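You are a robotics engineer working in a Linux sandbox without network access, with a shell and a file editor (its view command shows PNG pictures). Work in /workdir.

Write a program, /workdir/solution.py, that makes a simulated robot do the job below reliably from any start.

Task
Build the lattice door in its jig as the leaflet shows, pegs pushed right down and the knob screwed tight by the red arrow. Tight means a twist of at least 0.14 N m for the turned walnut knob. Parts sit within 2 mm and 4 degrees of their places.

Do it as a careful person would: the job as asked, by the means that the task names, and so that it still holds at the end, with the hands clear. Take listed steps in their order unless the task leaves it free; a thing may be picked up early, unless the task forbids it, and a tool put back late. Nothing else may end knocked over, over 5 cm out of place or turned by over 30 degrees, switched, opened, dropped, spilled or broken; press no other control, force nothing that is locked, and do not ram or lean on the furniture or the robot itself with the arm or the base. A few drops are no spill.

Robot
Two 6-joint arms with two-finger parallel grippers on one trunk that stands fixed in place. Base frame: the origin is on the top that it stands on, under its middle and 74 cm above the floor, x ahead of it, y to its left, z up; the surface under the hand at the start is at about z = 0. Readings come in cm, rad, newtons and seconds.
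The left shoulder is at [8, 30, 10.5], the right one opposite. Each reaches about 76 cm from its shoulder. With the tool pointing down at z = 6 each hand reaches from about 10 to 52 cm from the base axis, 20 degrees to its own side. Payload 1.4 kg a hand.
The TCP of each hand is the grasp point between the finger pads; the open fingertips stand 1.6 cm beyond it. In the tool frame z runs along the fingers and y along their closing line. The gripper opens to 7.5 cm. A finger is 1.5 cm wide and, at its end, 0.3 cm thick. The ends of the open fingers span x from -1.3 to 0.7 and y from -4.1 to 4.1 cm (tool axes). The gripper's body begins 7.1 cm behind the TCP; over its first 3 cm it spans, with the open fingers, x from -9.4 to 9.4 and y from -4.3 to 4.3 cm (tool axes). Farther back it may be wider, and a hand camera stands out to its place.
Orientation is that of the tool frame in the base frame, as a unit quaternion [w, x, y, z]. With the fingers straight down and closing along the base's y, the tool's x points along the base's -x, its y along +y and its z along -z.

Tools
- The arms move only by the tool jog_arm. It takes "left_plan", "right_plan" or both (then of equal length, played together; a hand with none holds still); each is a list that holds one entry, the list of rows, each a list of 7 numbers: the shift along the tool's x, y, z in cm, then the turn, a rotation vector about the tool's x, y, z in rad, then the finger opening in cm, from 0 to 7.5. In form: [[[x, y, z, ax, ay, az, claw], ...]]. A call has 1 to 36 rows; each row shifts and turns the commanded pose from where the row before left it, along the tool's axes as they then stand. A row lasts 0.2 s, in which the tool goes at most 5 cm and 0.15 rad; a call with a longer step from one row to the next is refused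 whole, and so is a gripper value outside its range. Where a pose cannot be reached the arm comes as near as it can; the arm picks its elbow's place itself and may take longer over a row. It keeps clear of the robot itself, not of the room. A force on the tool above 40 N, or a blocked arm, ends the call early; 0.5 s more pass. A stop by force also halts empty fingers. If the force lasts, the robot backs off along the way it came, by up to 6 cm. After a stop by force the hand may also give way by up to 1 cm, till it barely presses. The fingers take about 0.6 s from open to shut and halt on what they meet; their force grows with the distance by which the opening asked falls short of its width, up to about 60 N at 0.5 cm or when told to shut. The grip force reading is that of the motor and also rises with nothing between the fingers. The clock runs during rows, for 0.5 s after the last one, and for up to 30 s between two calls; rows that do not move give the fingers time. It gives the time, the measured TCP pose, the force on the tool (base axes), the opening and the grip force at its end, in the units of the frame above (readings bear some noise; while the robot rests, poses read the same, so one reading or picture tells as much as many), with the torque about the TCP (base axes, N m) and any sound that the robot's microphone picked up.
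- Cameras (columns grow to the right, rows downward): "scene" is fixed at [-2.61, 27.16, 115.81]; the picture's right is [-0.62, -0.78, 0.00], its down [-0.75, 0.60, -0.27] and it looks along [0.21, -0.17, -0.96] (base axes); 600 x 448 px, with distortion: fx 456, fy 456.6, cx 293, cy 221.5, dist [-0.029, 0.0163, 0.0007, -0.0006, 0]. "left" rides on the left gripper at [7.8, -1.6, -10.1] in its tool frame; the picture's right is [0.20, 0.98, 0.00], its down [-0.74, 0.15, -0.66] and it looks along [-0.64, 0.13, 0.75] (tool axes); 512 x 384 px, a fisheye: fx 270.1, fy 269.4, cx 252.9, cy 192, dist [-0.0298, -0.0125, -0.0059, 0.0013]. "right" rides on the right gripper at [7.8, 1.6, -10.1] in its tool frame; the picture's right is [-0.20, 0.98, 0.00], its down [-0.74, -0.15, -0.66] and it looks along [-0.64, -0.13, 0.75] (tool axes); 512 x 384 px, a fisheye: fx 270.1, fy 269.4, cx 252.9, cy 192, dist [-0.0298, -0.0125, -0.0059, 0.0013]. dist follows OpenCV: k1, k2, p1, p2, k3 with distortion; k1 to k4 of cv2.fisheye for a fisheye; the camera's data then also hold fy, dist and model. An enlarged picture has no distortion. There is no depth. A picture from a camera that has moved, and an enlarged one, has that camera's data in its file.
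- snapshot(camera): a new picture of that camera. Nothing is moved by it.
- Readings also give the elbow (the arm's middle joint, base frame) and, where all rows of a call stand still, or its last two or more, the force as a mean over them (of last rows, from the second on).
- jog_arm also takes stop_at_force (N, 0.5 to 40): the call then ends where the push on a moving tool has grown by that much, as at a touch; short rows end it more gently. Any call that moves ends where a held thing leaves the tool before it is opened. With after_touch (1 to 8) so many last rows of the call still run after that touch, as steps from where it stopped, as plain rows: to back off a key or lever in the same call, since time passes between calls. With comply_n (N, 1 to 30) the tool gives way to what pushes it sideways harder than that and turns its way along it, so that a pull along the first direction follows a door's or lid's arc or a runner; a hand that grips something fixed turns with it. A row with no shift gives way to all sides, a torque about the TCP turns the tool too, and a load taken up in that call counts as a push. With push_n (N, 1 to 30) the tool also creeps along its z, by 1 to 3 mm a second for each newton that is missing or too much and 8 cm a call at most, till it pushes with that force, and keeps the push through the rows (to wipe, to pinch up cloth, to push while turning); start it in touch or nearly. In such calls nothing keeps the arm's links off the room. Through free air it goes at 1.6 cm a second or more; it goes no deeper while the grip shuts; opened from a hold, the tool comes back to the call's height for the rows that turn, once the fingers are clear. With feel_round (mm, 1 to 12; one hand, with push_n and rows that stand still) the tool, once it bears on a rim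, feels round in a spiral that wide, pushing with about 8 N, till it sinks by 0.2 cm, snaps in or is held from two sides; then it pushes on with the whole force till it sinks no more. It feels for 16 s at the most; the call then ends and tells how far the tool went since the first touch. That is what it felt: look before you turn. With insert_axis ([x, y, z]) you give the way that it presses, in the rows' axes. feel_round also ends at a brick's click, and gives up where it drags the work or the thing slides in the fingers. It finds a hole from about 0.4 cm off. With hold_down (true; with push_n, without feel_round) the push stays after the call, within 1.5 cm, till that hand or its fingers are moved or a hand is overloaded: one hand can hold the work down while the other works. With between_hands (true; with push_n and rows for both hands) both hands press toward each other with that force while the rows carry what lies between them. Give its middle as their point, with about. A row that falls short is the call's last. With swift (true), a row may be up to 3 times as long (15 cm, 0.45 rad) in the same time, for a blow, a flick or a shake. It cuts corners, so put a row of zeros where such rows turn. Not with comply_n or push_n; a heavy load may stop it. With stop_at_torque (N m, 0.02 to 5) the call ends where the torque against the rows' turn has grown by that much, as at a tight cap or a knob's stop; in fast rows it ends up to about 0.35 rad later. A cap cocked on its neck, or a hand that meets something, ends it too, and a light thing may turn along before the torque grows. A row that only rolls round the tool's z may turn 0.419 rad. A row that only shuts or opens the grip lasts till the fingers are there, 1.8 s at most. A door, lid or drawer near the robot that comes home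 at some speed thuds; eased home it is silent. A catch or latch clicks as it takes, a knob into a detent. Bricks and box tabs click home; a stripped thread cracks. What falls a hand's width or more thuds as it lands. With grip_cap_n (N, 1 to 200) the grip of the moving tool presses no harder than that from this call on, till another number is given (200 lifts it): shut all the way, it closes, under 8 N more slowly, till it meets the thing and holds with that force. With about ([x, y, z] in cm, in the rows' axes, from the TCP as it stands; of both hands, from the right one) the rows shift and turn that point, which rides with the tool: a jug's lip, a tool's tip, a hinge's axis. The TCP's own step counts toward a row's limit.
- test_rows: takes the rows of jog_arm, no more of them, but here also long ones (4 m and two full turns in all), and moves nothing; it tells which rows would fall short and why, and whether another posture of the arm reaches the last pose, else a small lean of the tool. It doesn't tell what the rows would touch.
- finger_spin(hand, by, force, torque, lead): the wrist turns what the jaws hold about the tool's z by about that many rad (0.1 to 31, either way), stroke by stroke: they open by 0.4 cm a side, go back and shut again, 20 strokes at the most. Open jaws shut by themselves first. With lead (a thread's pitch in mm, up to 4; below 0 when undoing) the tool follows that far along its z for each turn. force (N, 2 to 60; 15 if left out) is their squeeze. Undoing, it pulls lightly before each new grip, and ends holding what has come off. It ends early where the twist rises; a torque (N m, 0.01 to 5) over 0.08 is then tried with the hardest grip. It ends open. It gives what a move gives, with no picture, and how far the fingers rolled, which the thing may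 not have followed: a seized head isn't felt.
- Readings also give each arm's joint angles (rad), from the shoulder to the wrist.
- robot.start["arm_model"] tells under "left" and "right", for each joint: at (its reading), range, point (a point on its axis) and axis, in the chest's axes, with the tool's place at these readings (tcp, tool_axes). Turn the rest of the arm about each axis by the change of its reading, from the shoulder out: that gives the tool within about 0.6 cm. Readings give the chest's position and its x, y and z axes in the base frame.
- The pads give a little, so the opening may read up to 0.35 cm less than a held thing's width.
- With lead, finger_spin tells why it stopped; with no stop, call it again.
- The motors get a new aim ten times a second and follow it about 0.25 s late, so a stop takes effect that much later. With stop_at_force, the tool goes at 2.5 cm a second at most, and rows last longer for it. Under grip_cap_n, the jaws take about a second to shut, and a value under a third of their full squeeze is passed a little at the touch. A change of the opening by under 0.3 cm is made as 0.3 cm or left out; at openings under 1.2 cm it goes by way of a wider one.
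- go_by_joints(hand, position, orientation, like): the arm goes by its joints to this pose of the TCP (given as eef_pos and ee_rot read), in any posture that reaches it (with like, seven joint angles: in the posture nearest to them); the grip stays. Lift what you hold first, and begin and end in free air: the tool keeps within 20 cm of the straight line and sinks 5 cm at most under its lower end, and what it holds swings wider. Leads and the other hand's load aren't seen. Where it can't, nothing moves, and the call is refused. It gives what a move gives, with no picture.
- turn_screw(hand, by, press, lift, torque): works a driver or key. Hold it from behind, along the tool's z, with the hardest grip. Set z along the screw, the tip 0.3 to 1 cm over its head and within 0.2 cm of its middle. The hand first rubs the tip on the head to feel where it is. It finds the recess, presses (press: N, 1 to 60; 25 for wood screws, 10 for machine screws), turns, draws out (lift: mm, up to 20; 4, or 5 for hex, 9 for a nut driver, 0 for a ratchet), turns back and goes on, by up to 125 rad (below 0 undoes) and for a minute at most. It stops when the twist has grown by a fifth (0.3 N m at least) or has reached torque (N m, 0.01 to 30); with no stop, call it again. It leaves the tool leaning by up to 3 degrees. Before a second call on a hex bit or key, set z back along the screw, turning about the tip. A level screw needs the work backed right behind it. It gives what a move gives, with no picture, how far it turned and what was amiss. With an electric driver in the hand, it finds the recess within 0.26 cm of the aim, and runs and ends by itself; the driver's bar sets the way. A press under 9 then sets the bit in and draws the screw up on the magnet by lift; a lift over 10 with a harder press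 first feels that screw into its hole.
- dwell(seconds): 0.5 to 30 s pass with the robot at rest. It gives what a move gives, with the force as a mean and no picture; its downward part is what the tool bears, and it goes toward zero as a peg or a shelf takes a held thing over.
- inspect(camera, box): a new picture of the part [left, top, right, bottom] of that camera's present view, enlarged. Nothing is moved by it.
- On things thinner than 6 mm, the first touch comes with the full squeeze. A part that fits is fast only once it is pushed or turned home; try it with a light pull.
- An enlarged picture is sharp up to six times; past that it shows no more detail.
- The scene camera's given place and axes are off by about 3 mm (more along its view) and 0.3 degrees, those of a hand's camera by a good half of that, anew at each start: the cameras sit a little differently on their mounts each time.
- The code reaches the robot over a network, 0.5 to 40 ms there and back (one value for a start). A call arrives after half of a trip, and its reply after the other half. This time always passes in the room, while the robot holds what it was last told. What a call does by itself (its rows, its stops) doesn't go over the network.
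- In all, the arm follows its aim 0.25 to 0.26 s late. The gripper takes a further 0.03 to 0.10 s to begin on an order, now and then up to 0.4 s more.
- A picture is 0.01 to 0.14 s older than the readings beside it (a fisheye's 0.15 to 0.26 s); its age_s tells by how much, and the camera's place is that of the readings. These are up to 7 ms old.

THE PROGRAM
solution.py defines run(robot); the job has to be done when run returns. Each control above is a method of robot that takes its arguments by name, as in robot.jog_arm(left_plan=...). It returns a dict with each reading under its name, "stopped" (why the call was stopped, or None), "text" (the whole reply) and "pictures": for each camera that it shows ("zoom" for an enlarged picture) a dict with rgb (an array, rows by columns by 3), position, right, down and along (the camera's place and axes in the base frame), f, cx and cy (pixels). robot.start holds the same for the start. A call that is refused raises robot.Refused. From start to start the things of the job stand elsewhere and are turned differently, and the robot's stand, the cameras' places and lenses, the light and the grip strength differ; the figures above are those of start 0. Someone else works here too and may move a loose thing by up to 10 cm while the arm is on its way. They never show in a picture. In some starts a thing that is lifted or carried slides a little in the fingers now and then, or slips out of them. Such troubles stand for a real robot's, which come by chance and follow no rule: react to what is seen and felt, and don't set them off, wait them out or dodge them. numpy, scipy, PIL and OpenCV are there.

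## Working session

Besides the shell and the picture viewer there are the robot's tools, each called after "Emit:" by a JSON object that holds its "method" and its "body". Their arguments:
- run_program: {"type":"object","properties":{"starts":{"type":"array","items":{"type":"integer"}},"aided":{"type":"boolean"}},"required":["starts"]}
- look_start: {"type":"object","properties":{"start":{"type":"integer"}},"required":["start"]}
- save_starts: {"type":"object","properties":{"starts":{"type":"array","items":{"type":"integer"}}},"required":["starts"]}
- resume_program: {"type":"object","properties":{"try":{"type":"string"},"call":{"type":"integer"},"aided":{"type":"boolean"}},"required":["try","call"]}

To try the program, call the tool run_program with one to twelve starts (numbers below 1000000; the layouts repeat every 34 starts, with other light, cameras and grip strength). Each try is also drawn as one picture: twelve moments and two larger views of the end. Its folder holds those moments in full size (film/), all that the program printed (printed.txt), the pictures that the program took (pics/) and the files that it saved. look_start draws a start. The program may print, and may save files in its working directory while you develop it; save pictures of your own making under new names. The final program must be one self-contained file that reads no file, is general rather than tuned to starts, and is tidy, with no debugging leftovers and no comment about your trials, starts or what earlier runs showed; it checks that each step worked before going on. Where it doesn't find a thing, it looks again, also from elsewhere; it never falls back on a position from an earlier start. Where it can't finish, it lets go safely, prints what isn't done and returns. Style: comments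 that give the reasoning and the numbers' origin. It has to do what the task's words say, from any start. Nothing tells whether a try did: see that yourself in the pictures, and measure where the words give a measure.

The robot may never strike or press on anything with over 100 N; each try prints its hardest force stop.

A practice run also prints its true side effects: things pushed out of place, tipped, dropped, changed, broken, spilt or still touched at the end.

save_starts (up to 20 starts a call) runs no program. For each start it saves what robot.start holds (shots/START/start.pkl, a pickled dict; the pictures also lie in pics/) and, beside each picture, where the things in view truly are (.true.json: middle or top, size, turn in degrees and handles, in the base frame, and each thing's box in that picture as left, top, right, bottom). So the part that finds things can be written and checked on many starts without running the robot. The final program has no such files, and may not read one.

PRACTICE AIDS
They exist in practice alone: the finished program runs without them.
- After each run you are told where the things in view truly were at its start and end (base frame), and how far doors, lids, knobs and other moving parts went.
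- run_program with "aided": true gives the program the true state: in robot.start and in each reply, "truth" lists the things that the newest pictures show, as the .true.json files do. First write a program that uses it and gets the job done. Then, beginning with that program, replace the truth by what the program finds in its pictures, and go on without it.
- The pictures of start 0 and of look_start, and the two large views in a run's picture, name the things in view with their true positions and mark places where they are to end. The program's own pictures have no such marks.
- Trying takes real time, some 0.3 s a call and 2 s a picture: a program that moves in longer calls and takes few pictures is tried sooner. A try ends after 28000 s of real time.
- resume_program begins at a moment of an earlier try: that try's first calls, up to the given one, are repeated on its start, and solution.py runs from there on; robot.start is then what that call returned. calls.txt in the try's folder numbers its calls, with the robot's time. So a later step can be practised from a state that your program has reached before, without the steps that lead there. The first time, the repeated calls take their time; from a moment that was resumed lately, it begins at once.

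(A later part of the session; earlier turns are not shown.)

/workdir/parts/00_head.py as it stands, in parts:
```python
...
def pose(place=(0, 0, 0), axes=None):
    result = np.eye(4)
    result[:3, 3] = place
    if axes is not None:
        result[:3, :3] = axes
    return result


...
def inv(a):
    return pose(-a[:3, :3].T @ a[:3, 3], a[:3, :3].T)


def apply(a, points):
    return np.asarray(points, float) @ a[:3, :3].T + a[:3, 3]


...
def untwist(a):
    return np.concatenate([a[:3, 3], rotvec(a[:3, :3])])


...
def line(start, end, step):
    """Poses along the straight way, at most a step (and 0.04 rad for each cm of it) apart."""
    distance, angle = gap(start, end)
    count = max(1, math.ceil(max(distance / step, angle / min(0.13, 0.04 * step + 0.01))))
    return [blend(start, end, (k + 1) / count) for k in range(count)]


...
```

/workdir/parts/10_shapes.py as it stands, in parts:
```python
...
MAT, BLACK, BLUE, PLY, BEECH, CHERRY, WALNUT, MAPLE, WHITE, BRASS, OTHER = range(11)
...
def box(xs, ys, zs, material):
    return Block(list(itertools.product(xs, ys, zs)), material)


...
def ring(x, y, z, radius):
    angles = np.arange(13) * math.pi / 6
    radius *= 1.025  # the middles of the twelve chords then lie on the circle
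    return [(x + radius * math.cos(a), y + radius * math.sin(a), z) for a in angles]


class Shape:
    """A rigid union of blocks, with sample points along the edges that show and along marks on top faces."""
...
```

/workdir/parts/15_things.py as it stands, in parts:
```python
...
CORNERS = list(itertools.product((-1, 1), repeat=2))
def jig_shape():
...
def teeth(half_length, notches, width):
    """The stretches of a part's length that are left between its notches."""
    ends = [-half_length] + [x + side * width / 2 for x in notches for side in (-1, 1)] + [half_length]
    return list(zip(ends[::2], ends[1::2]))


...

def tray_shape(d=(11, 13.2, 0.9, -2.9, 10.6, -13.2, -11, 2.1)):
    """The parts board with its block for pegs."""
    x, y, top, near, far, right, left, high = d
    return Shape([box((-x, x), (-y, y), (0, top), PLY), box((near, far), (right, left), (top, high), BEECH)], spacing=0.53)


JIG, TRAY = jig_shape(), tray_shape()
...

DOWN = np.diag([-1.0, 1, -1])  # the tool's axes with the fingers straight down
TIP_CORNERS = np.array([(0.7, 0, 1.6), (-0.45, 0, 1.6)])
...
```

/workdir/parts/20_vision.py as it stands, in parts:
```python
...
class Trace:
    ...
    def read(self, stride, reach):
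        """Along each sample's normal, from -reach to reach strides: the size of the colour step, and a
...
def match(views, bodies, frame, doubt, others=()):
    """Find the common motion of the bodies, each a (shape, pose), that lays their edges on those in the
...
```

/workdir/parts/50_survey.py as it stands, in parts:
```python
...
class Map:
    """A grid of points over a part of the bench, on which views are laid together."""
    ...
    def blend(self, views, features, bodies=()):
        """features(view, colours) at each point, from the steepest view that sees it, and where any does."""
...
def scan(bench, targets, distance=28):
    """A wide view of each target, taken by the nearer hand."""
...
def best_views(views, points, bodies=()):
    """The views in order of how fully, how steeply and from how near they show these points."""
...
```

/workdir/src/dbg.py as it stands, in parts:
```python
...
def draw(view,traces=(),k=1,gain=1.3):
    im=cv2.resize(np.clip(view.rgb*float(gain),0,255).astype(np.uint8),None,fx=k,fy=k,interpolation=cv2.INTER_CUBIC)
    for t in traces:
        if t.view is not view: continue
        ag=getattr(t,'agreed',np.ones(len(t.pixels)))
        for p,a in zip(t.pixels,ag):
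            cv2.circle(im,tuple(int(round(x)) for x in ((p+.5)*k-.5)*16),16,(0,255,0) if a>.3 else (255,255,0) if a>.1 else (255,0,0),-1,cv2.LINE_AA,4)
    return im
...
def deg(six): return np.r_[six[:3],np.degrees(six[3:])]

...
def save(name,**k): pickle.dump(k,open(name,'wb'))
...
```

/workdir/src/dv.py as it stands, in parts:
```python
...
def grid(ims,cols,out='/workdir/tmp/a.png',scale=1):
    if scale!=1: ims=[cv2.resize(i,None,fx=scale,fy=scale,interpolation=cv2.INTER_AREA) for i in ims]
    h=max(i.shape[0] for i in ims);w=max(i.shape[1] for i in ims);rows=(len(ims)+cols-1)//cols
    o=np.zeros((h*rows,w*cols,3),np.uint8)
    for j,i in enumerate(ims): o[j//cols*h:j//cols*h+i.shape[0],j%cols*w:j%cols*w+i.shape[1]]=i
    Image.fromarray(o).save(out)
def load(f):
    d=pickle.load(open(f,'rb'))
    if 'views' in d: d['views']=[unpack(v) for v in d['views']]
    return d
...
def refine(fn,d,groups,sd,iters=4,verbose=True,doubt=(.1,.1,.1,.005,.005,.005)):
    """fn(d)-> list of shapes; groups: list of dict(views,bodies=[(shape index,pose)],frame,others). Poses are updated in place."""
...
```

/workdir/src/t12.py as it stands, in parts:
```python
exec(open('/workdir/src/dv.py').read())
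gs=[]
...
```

View /workdir/tmp/a.png

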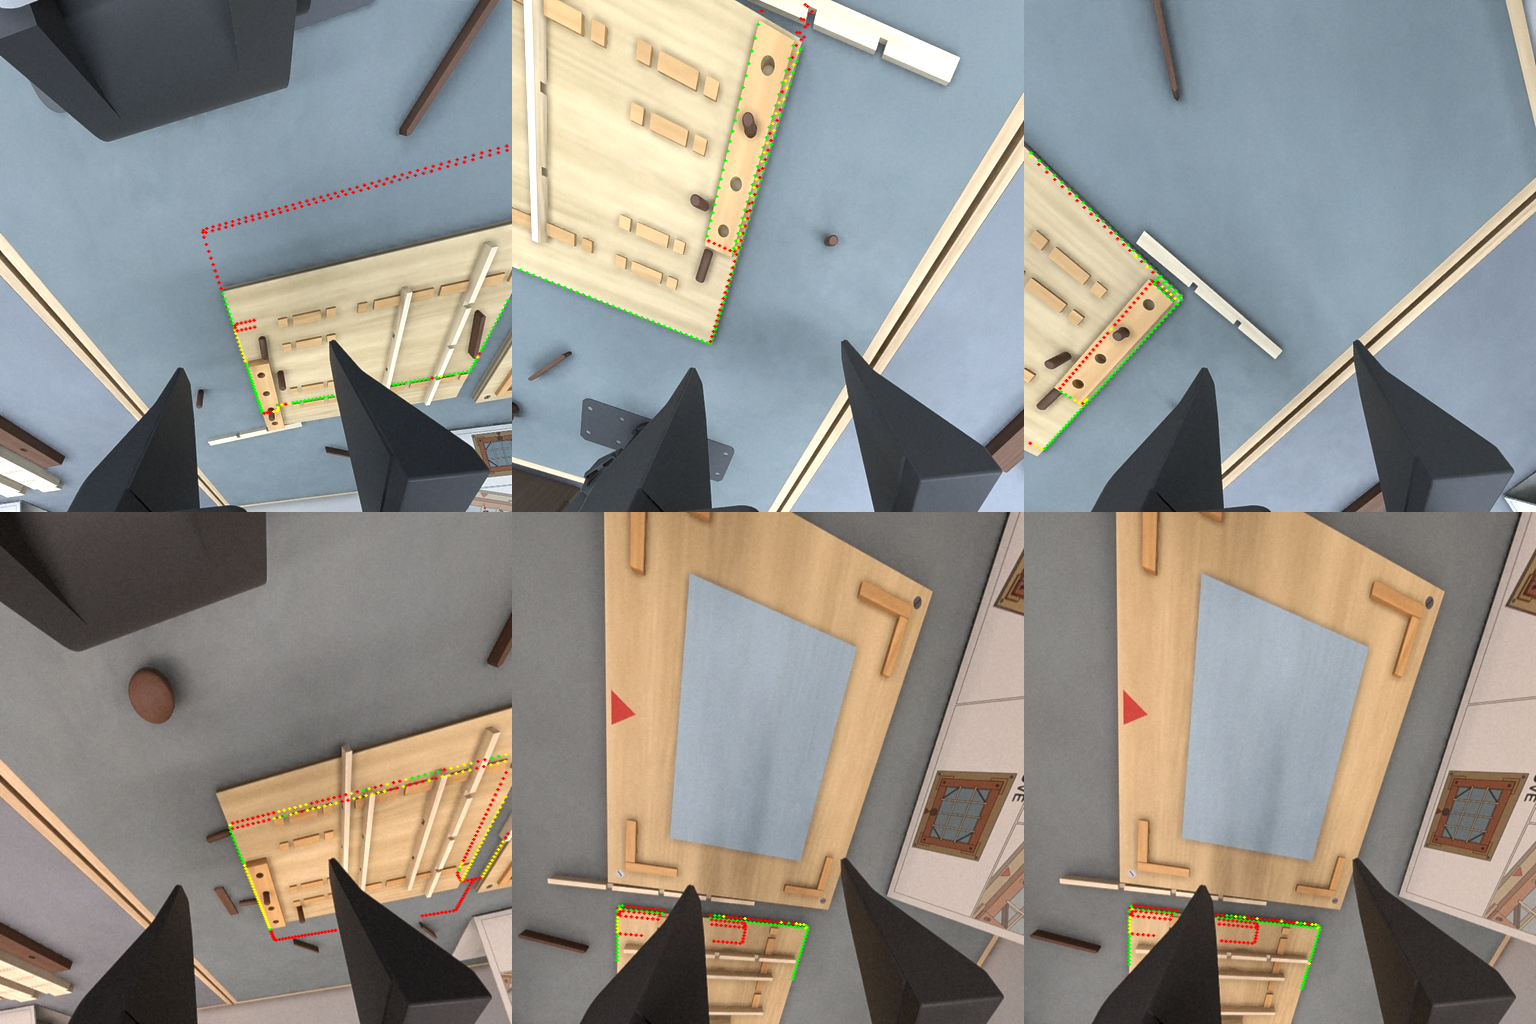

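```bash
cd /workdir && cat > src/t13.py <<'E'
exec(open('/workdir/src/dv.py').read())
d=load('runs/012_start22/scan.pkl');V=d['views'];T=d['jig']@pose((-.5,-31.5,0))
v=best_views(V,apply(T,[(a*11,b*13,1) for a,b in CORNERS]+[Z]))[0]
ft=match([v],[(TRAY,T)],T,[.4,.4,.2,.005,.005,.01]);T=ft.motion@T;print(ft.score,deg(untwist(inv(d['jig'])@T)))
m=Map(T,(-12,-14),(12,14),.025,1.2);rgb,_=m.blend([v],lambda v,c:c);im=np.ascontiguousarray(np.clip(rgb*1.2,0,255).astype(np.uint8)[::-1,::-1])
for x in range(-12,13): 
    cv2.line(im,(0,int((12-x)*40)),(12,int((12-x)*40)),(255,0,0),1);cv2.putText(im,str(x),(14,int((12-x)*40)+4),0,.4,(255,0,0))
for y in range(-14,15): 
    cv2.line(im,(int((14-y)*40),0),(int((14-y)*40),12),(255,0,0),1);cv2.putText(im,str(y),(int((14-y)*40)-6,24),0,.4,(255,0,0))
Image.fromarray(im).save('tmp/a.png')
E
python3 src/t13.py
```

```text
0.6985821461628067 [ -0.459 -31.189   0.551   0.146   0.675   0.693]
```

View /workdir/tmp/a.png

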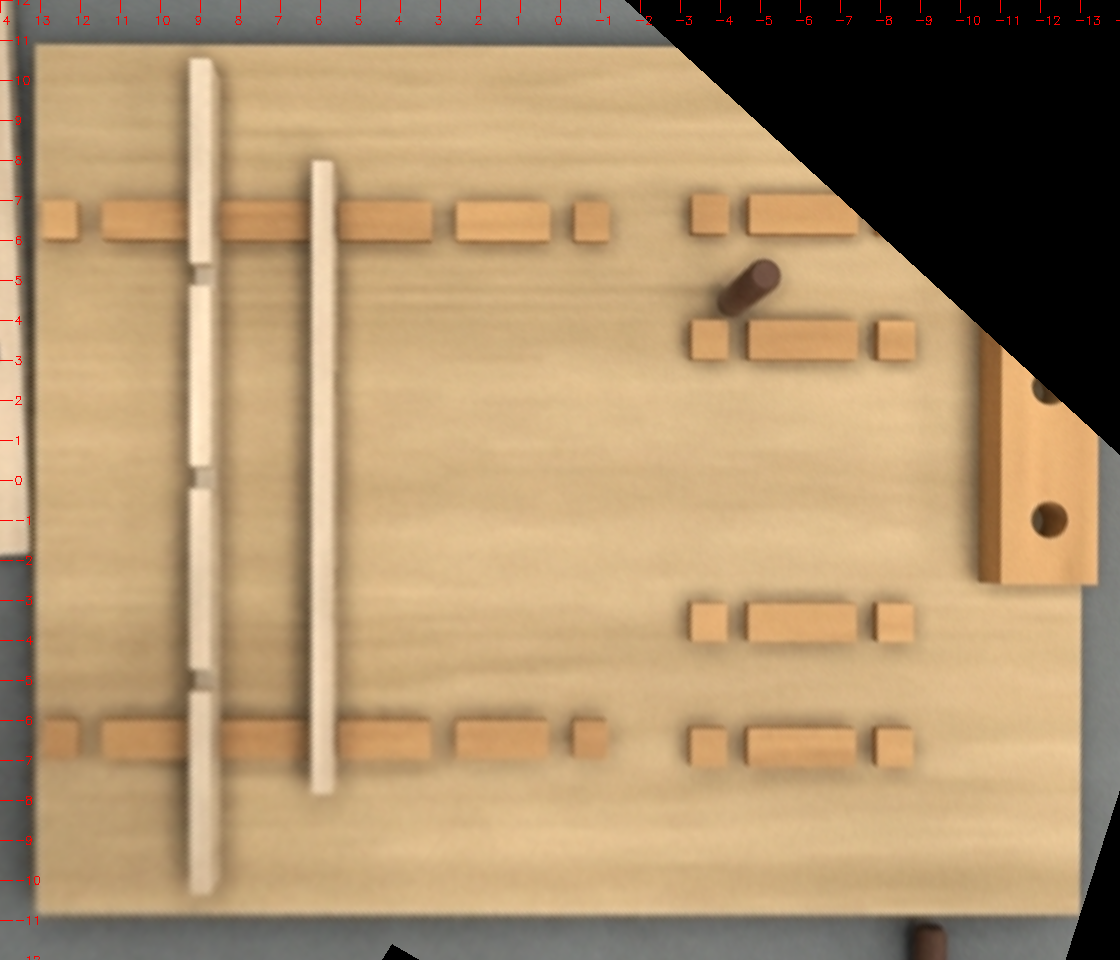

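```bash
cd /workdir && python3 - <<'E'
p='/workdir/parts/15_things.py';s=open(p).read()
a=s.index('def tray_shape');b=s.index('DOWN = np.diag')
s=s[:a]+'''def tray_shape(d=(11.2, 13.4, 0.9, -2.7, 10.6, 1.2, 2.1, 1.25, 6.6, 3.55, 6.8, 0.6, 0.5, 0.47)):
    """The parts board with its block for pegs and its low combs."""
    x, y, top, near, far, side, high, comb, long, inner, outer, slot, slit, hole = d
    blocks = [box((-x, x), (-y, y), (0, top), PLY), box((near, far), (-12 - side, -12 + side), (top, high), BEECH)]
    for rows, middle, spans in (((long,), 6, teeth(7.2, (-6, -3, 0, 3, 6), slot)),
                                ((inner, outer), -6.1, teeth(2.8, (-1.6, 1.6), slit))):
        blocks += [box((a * row - 0.5, a * row + 0.5), np.add(middle, ys), (top, comb), BEECH)
                   for row in rows for a in (-1, 1) for ys in spans]
    return Shape(blocks, [ring(at, -12, high, hole) for at in (-1, 2.3, 5.6, 8.9)], spacing=0.53)


JIG, TRAY = jig_shape(), tray_shape()

'''+s[b:]
open(p,'w').write(s)
E
cat > src/t12.py <<'E'
exec(open('/workdir/src/dv.py').read())
gs=[]
for f in sorted(glob.glob('runs/01[123]_*/scan.pkl')):
    d=load(f);T=d['jig']@pose((-.5,-31.5,0))
    V=[v for v in d['views'] if v.palette.doubt==1]
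    for v in best_views(V,apply(T,[(a*9,b*12,1) for a,b in CORNERS]+[Z]))[:2]:
        ft=match([v],[(TRAY,T)],T,[.4,.4,.4,.01,.01,.01])
        gs.append(dict(views=[v],bodies=[(0,ft.motion@T)],frame=ft.motion@T,doubt=(.05,.05,.05,.003,.003,.003),T=T))
d=refine(lambda d:[tray_shape(d)],tray_shape.__defaults__[0],gs,(.3,.3,0,.2,.2,.1,.1,.1,.1,.1,.1,.05,.05,.05),6)
for g in gs: print(deg(untwist(inv(g['T'])@g['frame'])),round(g['fit'].score,2))
grid([draw(g['views'][0],g['fit'].traces,gain=1.1) for g in gs[2:5]],3)
E
python3 src/t12.py | tail -n 17
```

```text
4 score 0.466 rms 0.44 [11.163 13.464  0.9   -2.595 10.526  1.216  1.925  1.225  6.602  3.588  6.802  0.667  0.583  0.442]
5 score 0.466 rms 0.44 [11.159 13.46   0.9   -2.595 10.524  1.216  1.92   1.219  6.601  3.59   6.804  0.67   0.588  0.442]
sd [0.003 0.003 0.    0.006 0.006 0.002 0.006 0.005 0.002 0.002 0.003 0.004 0.004 0.002]
[-0.451 -0.256 -0.257  0.046  0.429  0.561] 0.47
[ 0.358 -0.485  0.02  -0.923 -0.493  0.283] 0.38
[ 0.06  -0.078  0.288  0.236  0.244  0.639] 0.46
[-0.299 -0.385 -0.128 -0.611  0.354  0.746] 0.52
[0.03  0.187 0.105 0.57  0.249 0.653] 0.53
[-0.174 -0.181 -0.058 -0.141  0.309  0.511] 0.56
[-0.014  0.027  0.203  0.229 -0.215  0.159] 0.5
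[-0.276 -0.088 -0.003 -0.162  0.164  0.316] 0.49
[-0.137 -0.304  0.137 -0.485  0.218 -0.01 ] 0.49
[-0.256 -0.224  0.013 -1.004  0.531  0.23 ] 0.5
[-0.282 -0.243 -0.07  -0.332 -0.038  0.412] 0.53
[-0.385 -0.079  0.154 -0.602 -1.359  3.525] 0.17
[-0.307 -0.223 -0.213 -0.165  0.095  0.289] 0.47
[-0.523 -0.248 -0.25  -0.131  0.463  0.364] 0.46
```

```bash
cd /workdir; wc -l parts/*.py src/*.py; cat build.py; cat parts/00_head.py parts/10_shapes.py
```

```text
    94 parts/00_head.py
    86 parts/10_shapes.py
   170 parts/15_things.py
   241 parts/20_vision.py
   279 parts/30_arm.py
   166 parts/40_bench.py
   339 parts/50_survey.py
    36 src/c1.py
    20 src/c10.py
    15 src/c2.py
    15 src/c3.py
    10 src/c4.py
    46 src/c5.py
    16 src/c6.py
    34 src/c7.py
    13 src/c8.py
    22 src/c9.py
    31 src/dbg.py
    58 src/dv.py
    17 src/e1.py
    30 src/e2.py
    39 src/e3.py
    60 src/e4.py
    26 src/e5.py
    21 src/kin0.py
     6 src/l1.py
    39 src/t1.py
    24 src/t10.py
    14 src/t11.py
    11 src/t12.py
    10 src/t13.py
     8 src/t2.py
    14 src/t3.py
    21 src/t4.py
     8 src/t5.py
    14 src/t6.py
    12 src/t7.py
    12 src/t8.py
    19 src/t9.py
    80 src/xlib.py
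    24 src/xv.py
  2200 total
import glob,sys,re
src=''.join(open(f).read() for f in sorted(glob.glob('/workdir/parts/*.py')))
args=sys.argv[1:]
if args and args[0]=='final':
    src=''.join(l for l in src.splitlines(True) if '#DBG' not in l)
else:
    src+='\n'+open('/workdir/src/dbg.py').read()
    for a in args: src+='\n'+open(a).read()
open('/workdir/solution.py','w').write(src.rstrip()+'\n')
compile(src,'solution.py','exec')
"""Build the lattice door in its jig.

The arms' readings are degrees off and the joints of the door have about half a millimetre of play, so the
work is guided by sight: models of the jig and of the parts are fitted to the edges in enlarged pictures.
The jig tells where a hand truly is, the fit of a held part tells how it sits in the fingers, and the hand
is moved till the part stands over its place. Lengths are in cm, angles in rad; a pose is a 4 x 4 matrix.
"""
import collections
import itertools
import math

import cv2
import numpy as np
from scipy.spatial import ConvexHull
from scipy.spatial.distance import cdist
from scipy.spatial.transform import Rotation

# ---------------------------------------------------------------------------------------------- geometry

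X, Y, Z = np.eye(3)


def unit(v):
    return v / (np.linalg.norm(v, axis=-1, keepdims=True) + 1e-12)


def rot(vector):
    return cv2.Rodrigues(np.asarray(vector, float))[0]


def rotvec(matrix):
    return Rotation.from_matrix(matrix).as_rotvec()


def pose(place=(0, 0, 0), axes=None):
    result = np.eye(4)
    result[:3, 3] = place
    if axes is not None:
        result[:3, :3] = axes
    return result


def turned(vector):
    return pose(axes=rot(vector))


def inv(a):
    return pose(-a[:3, :3].T @ a[:3, 3], a[:3, :3].T)


def apply(a, points):
    return np.asarray(points, float) @ a[:3, :3].T + a[:3, 3]


def shifted(a, by):
    return pose(by) @ a


def twist(six):
    """A small motion, given as three shifts and three turns, as a pose."""
    return pose(six[:3], rot(six[3:]))


def untwist(a):
    return np.concatenate([a[:3, 3], rotvec(a[:3, :3])])


def blend(a, b, share):
    """The pose that lies this share of the straight way from a to b."""
    axes = a[:3, :3] @ rot(share * rotvec(a[:3, :3].T @ b[:3, :3]))
    return pose(a[:3, 3] + share * (b[:3, 3] - a[:3, 3]), axes)


def gap(a, b):
    """The distance and the angle between two poses."""
    cosine = (np.sum(a[:3, :3] * b[:3, :3]) - 1) / 2
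    return float(np.linalg.norm(a[:3, 3] - b[:3, 3])), math.acos(min(1.0, max(-1.0, cosine)))


def line(start, end, step):
    """Poses along the straight way, at most a step (and 0.04 rad for each cm of it) apart."""
    distance, angle = gap(start, end)
    count = max(1, math.ceil(max(distance / step, angle / min(0.13, 0.04 * step + 0.01))))
    return [blend(start, end, (k + 1) / count) for k in range(count)]


def heading(vector):
    return math.atan2(vector[1], vector[0])


def wrap(angle):
    return (angle + math.pi) % (2 * math.pi) - math.pi


# ------------------------------------------------------------------------------------------------ shapes

MAT, BLACK, BLUE, PLY, BEECH, CHERRY, WALNUT, MAPLE, WHITE, BRASS, OTHER = range(11)


class Block:
    """A convex piece of one material: its corners, its faces' planes and its edges."""

    def __init__(self, corners, material):
        hull = ConvexHull(corners)
        self.corners, self.material = hull.points[hull.vertices], material
        self.planes = hull.equations[np.unique(np.round(hull.equations, 5) + 0.0, axis=0, return_index=True)[1]]
        self.edges = []
        for i, (triangle, beside) in enumerate(zip(hull.simplices, hull.neighbors)):
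            for k, j in enumerate(beside):
                one, other = hull.equations[i, :3], hull.equations[j, :3]
                if j > i and one @ other < 0.99999:
                    self.edges.append((*hull.points[np.delete(triangle, k)], one, other))

    def depth(self, points):
        """How far points lie inside (negative outside)."""
        return -(points @ self.planes[:, :3].T + self.planes[:, 3]).max(axis=-1)


def box(xs, ys, zs, material):
    return Block(list(itertools.product(xs, ys, zs)), material)


def lathe(profile, material, at=(0, 0)):
    """A round piece about an upright axis, from (radius, height) pairs."""
    angles = np.arange(24) * math.pi / 12
    return Block([(at[0] + r * math.cos(a), at[1] + r * math.sin(a), z) for r, z in profile for a in angles], material)


def ring(x, y, z, radius):
    angles = np.arange(13) * math.pi / 6
    radius *= 1.025  # the middles of the twelve chords then lie on the circle
    return [(x + radius * math.cos(a), y + radius * math.sin(a), z) for a in angles]


class Shape:
    """A rigid union of blocks, with sample points along the edges that show and along marks on top faces."""

    def __init__(self, blocks, marks=(), spacing=0.3):
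        self.blocks = blocks
        corners = np.vstack([b.corners for b in blocks])
        self.low, self.high = corners.min(axis=0), corners.max(axis=0)
        self.radius = np.linalg.norm(corners, axis=1).max()
        most = max(len(b.planes) for b in blocks)
        self.planes = np.array([np.resize(b.planes, (most, 4)) for b in blocks])
        lines = [(*edge, b.material) for b in blocks for edge in b.edges]
        lines += [(np.array(a), np.array(b), Z, Z, OTHER) for mark in marks for a, b in zip(mark, mark[1:])]
        rows = []
        for a, b, one, other, material in lines:
            length = np.linalg.norm(b - a)
            count = max(math.ceil(length / spacing), 2 if length > 0.35 else 1)
            for share in (np.arange(count) + 0.5) / count:
                rows.append([*(a + share * (b - a)), *(b - a) / count, *one, *other, material])
        rows = np.array(rows)
        points, one, other = rows[:, :3], rows[:, 6:9], rows[:, 9:12]
        # An edge that lies within the union, or on a face that runs on into the next block, does not show.
        covered = [self.depth(points + 0.01 * (a - 0.5 * b)) > 0 for a, b in ((one, other), (other, one))]
        hollow = self.depth(points + 0.01 * (one + other)) > 0
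        mark = rows[:, 12] == OTHER
        keep = mark | ~(covered[0] | covered[1]) | (hollow & (covered[0] != covered[1]))
        self.rows, self.hollow = rows[keep], (hollow | mark)[keep]
        self.hollow_face = np.where(covered[0][:, None], other, one)[keep]
        self.smooth = (np.sum(one * other, axis=1) > 0.5)[keep] & ~self.hollow

    def depth(self, points):
        return -(points @ self.planes[..., :3].transpose(0, 2, 1) + self.planes[:, None, :, 3]).max(axis=2).min(axis=0)

    def hides(self, eye, points, margin):
        """Which points (in the shape's frame) lie behind the shape, grown by a margin, as seen from eye."""
        rays = points - eye
        with np.errstate(divide="ignore", invalid="ignore"):
            a, b = (self.low - margin - eye) / rays, (self.high + margin - eye) / rays
            hidden = np.maximum(np.minimum(a, b).max(axis=1), 0) < np.minimum(np.maximum(a, b).min(axis=1), 1)
            if hidden.any():
                slope = self.planes[..., :3] @ rays[hidden].T
                cross = (margin - self.planes[..., 3] - self.planes[..., :3] @ eye)[..., None] / slope
                enter, leave = np.where(slope < 0, cross, 0).max(axis=1), np.where(slope >= 0, cross, 1).min(axis=1)
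                hidden[hidden] = (np.maximum(enter, 0) < np.minimum(leave, 1)).any(axis=0)
        return hidden
```

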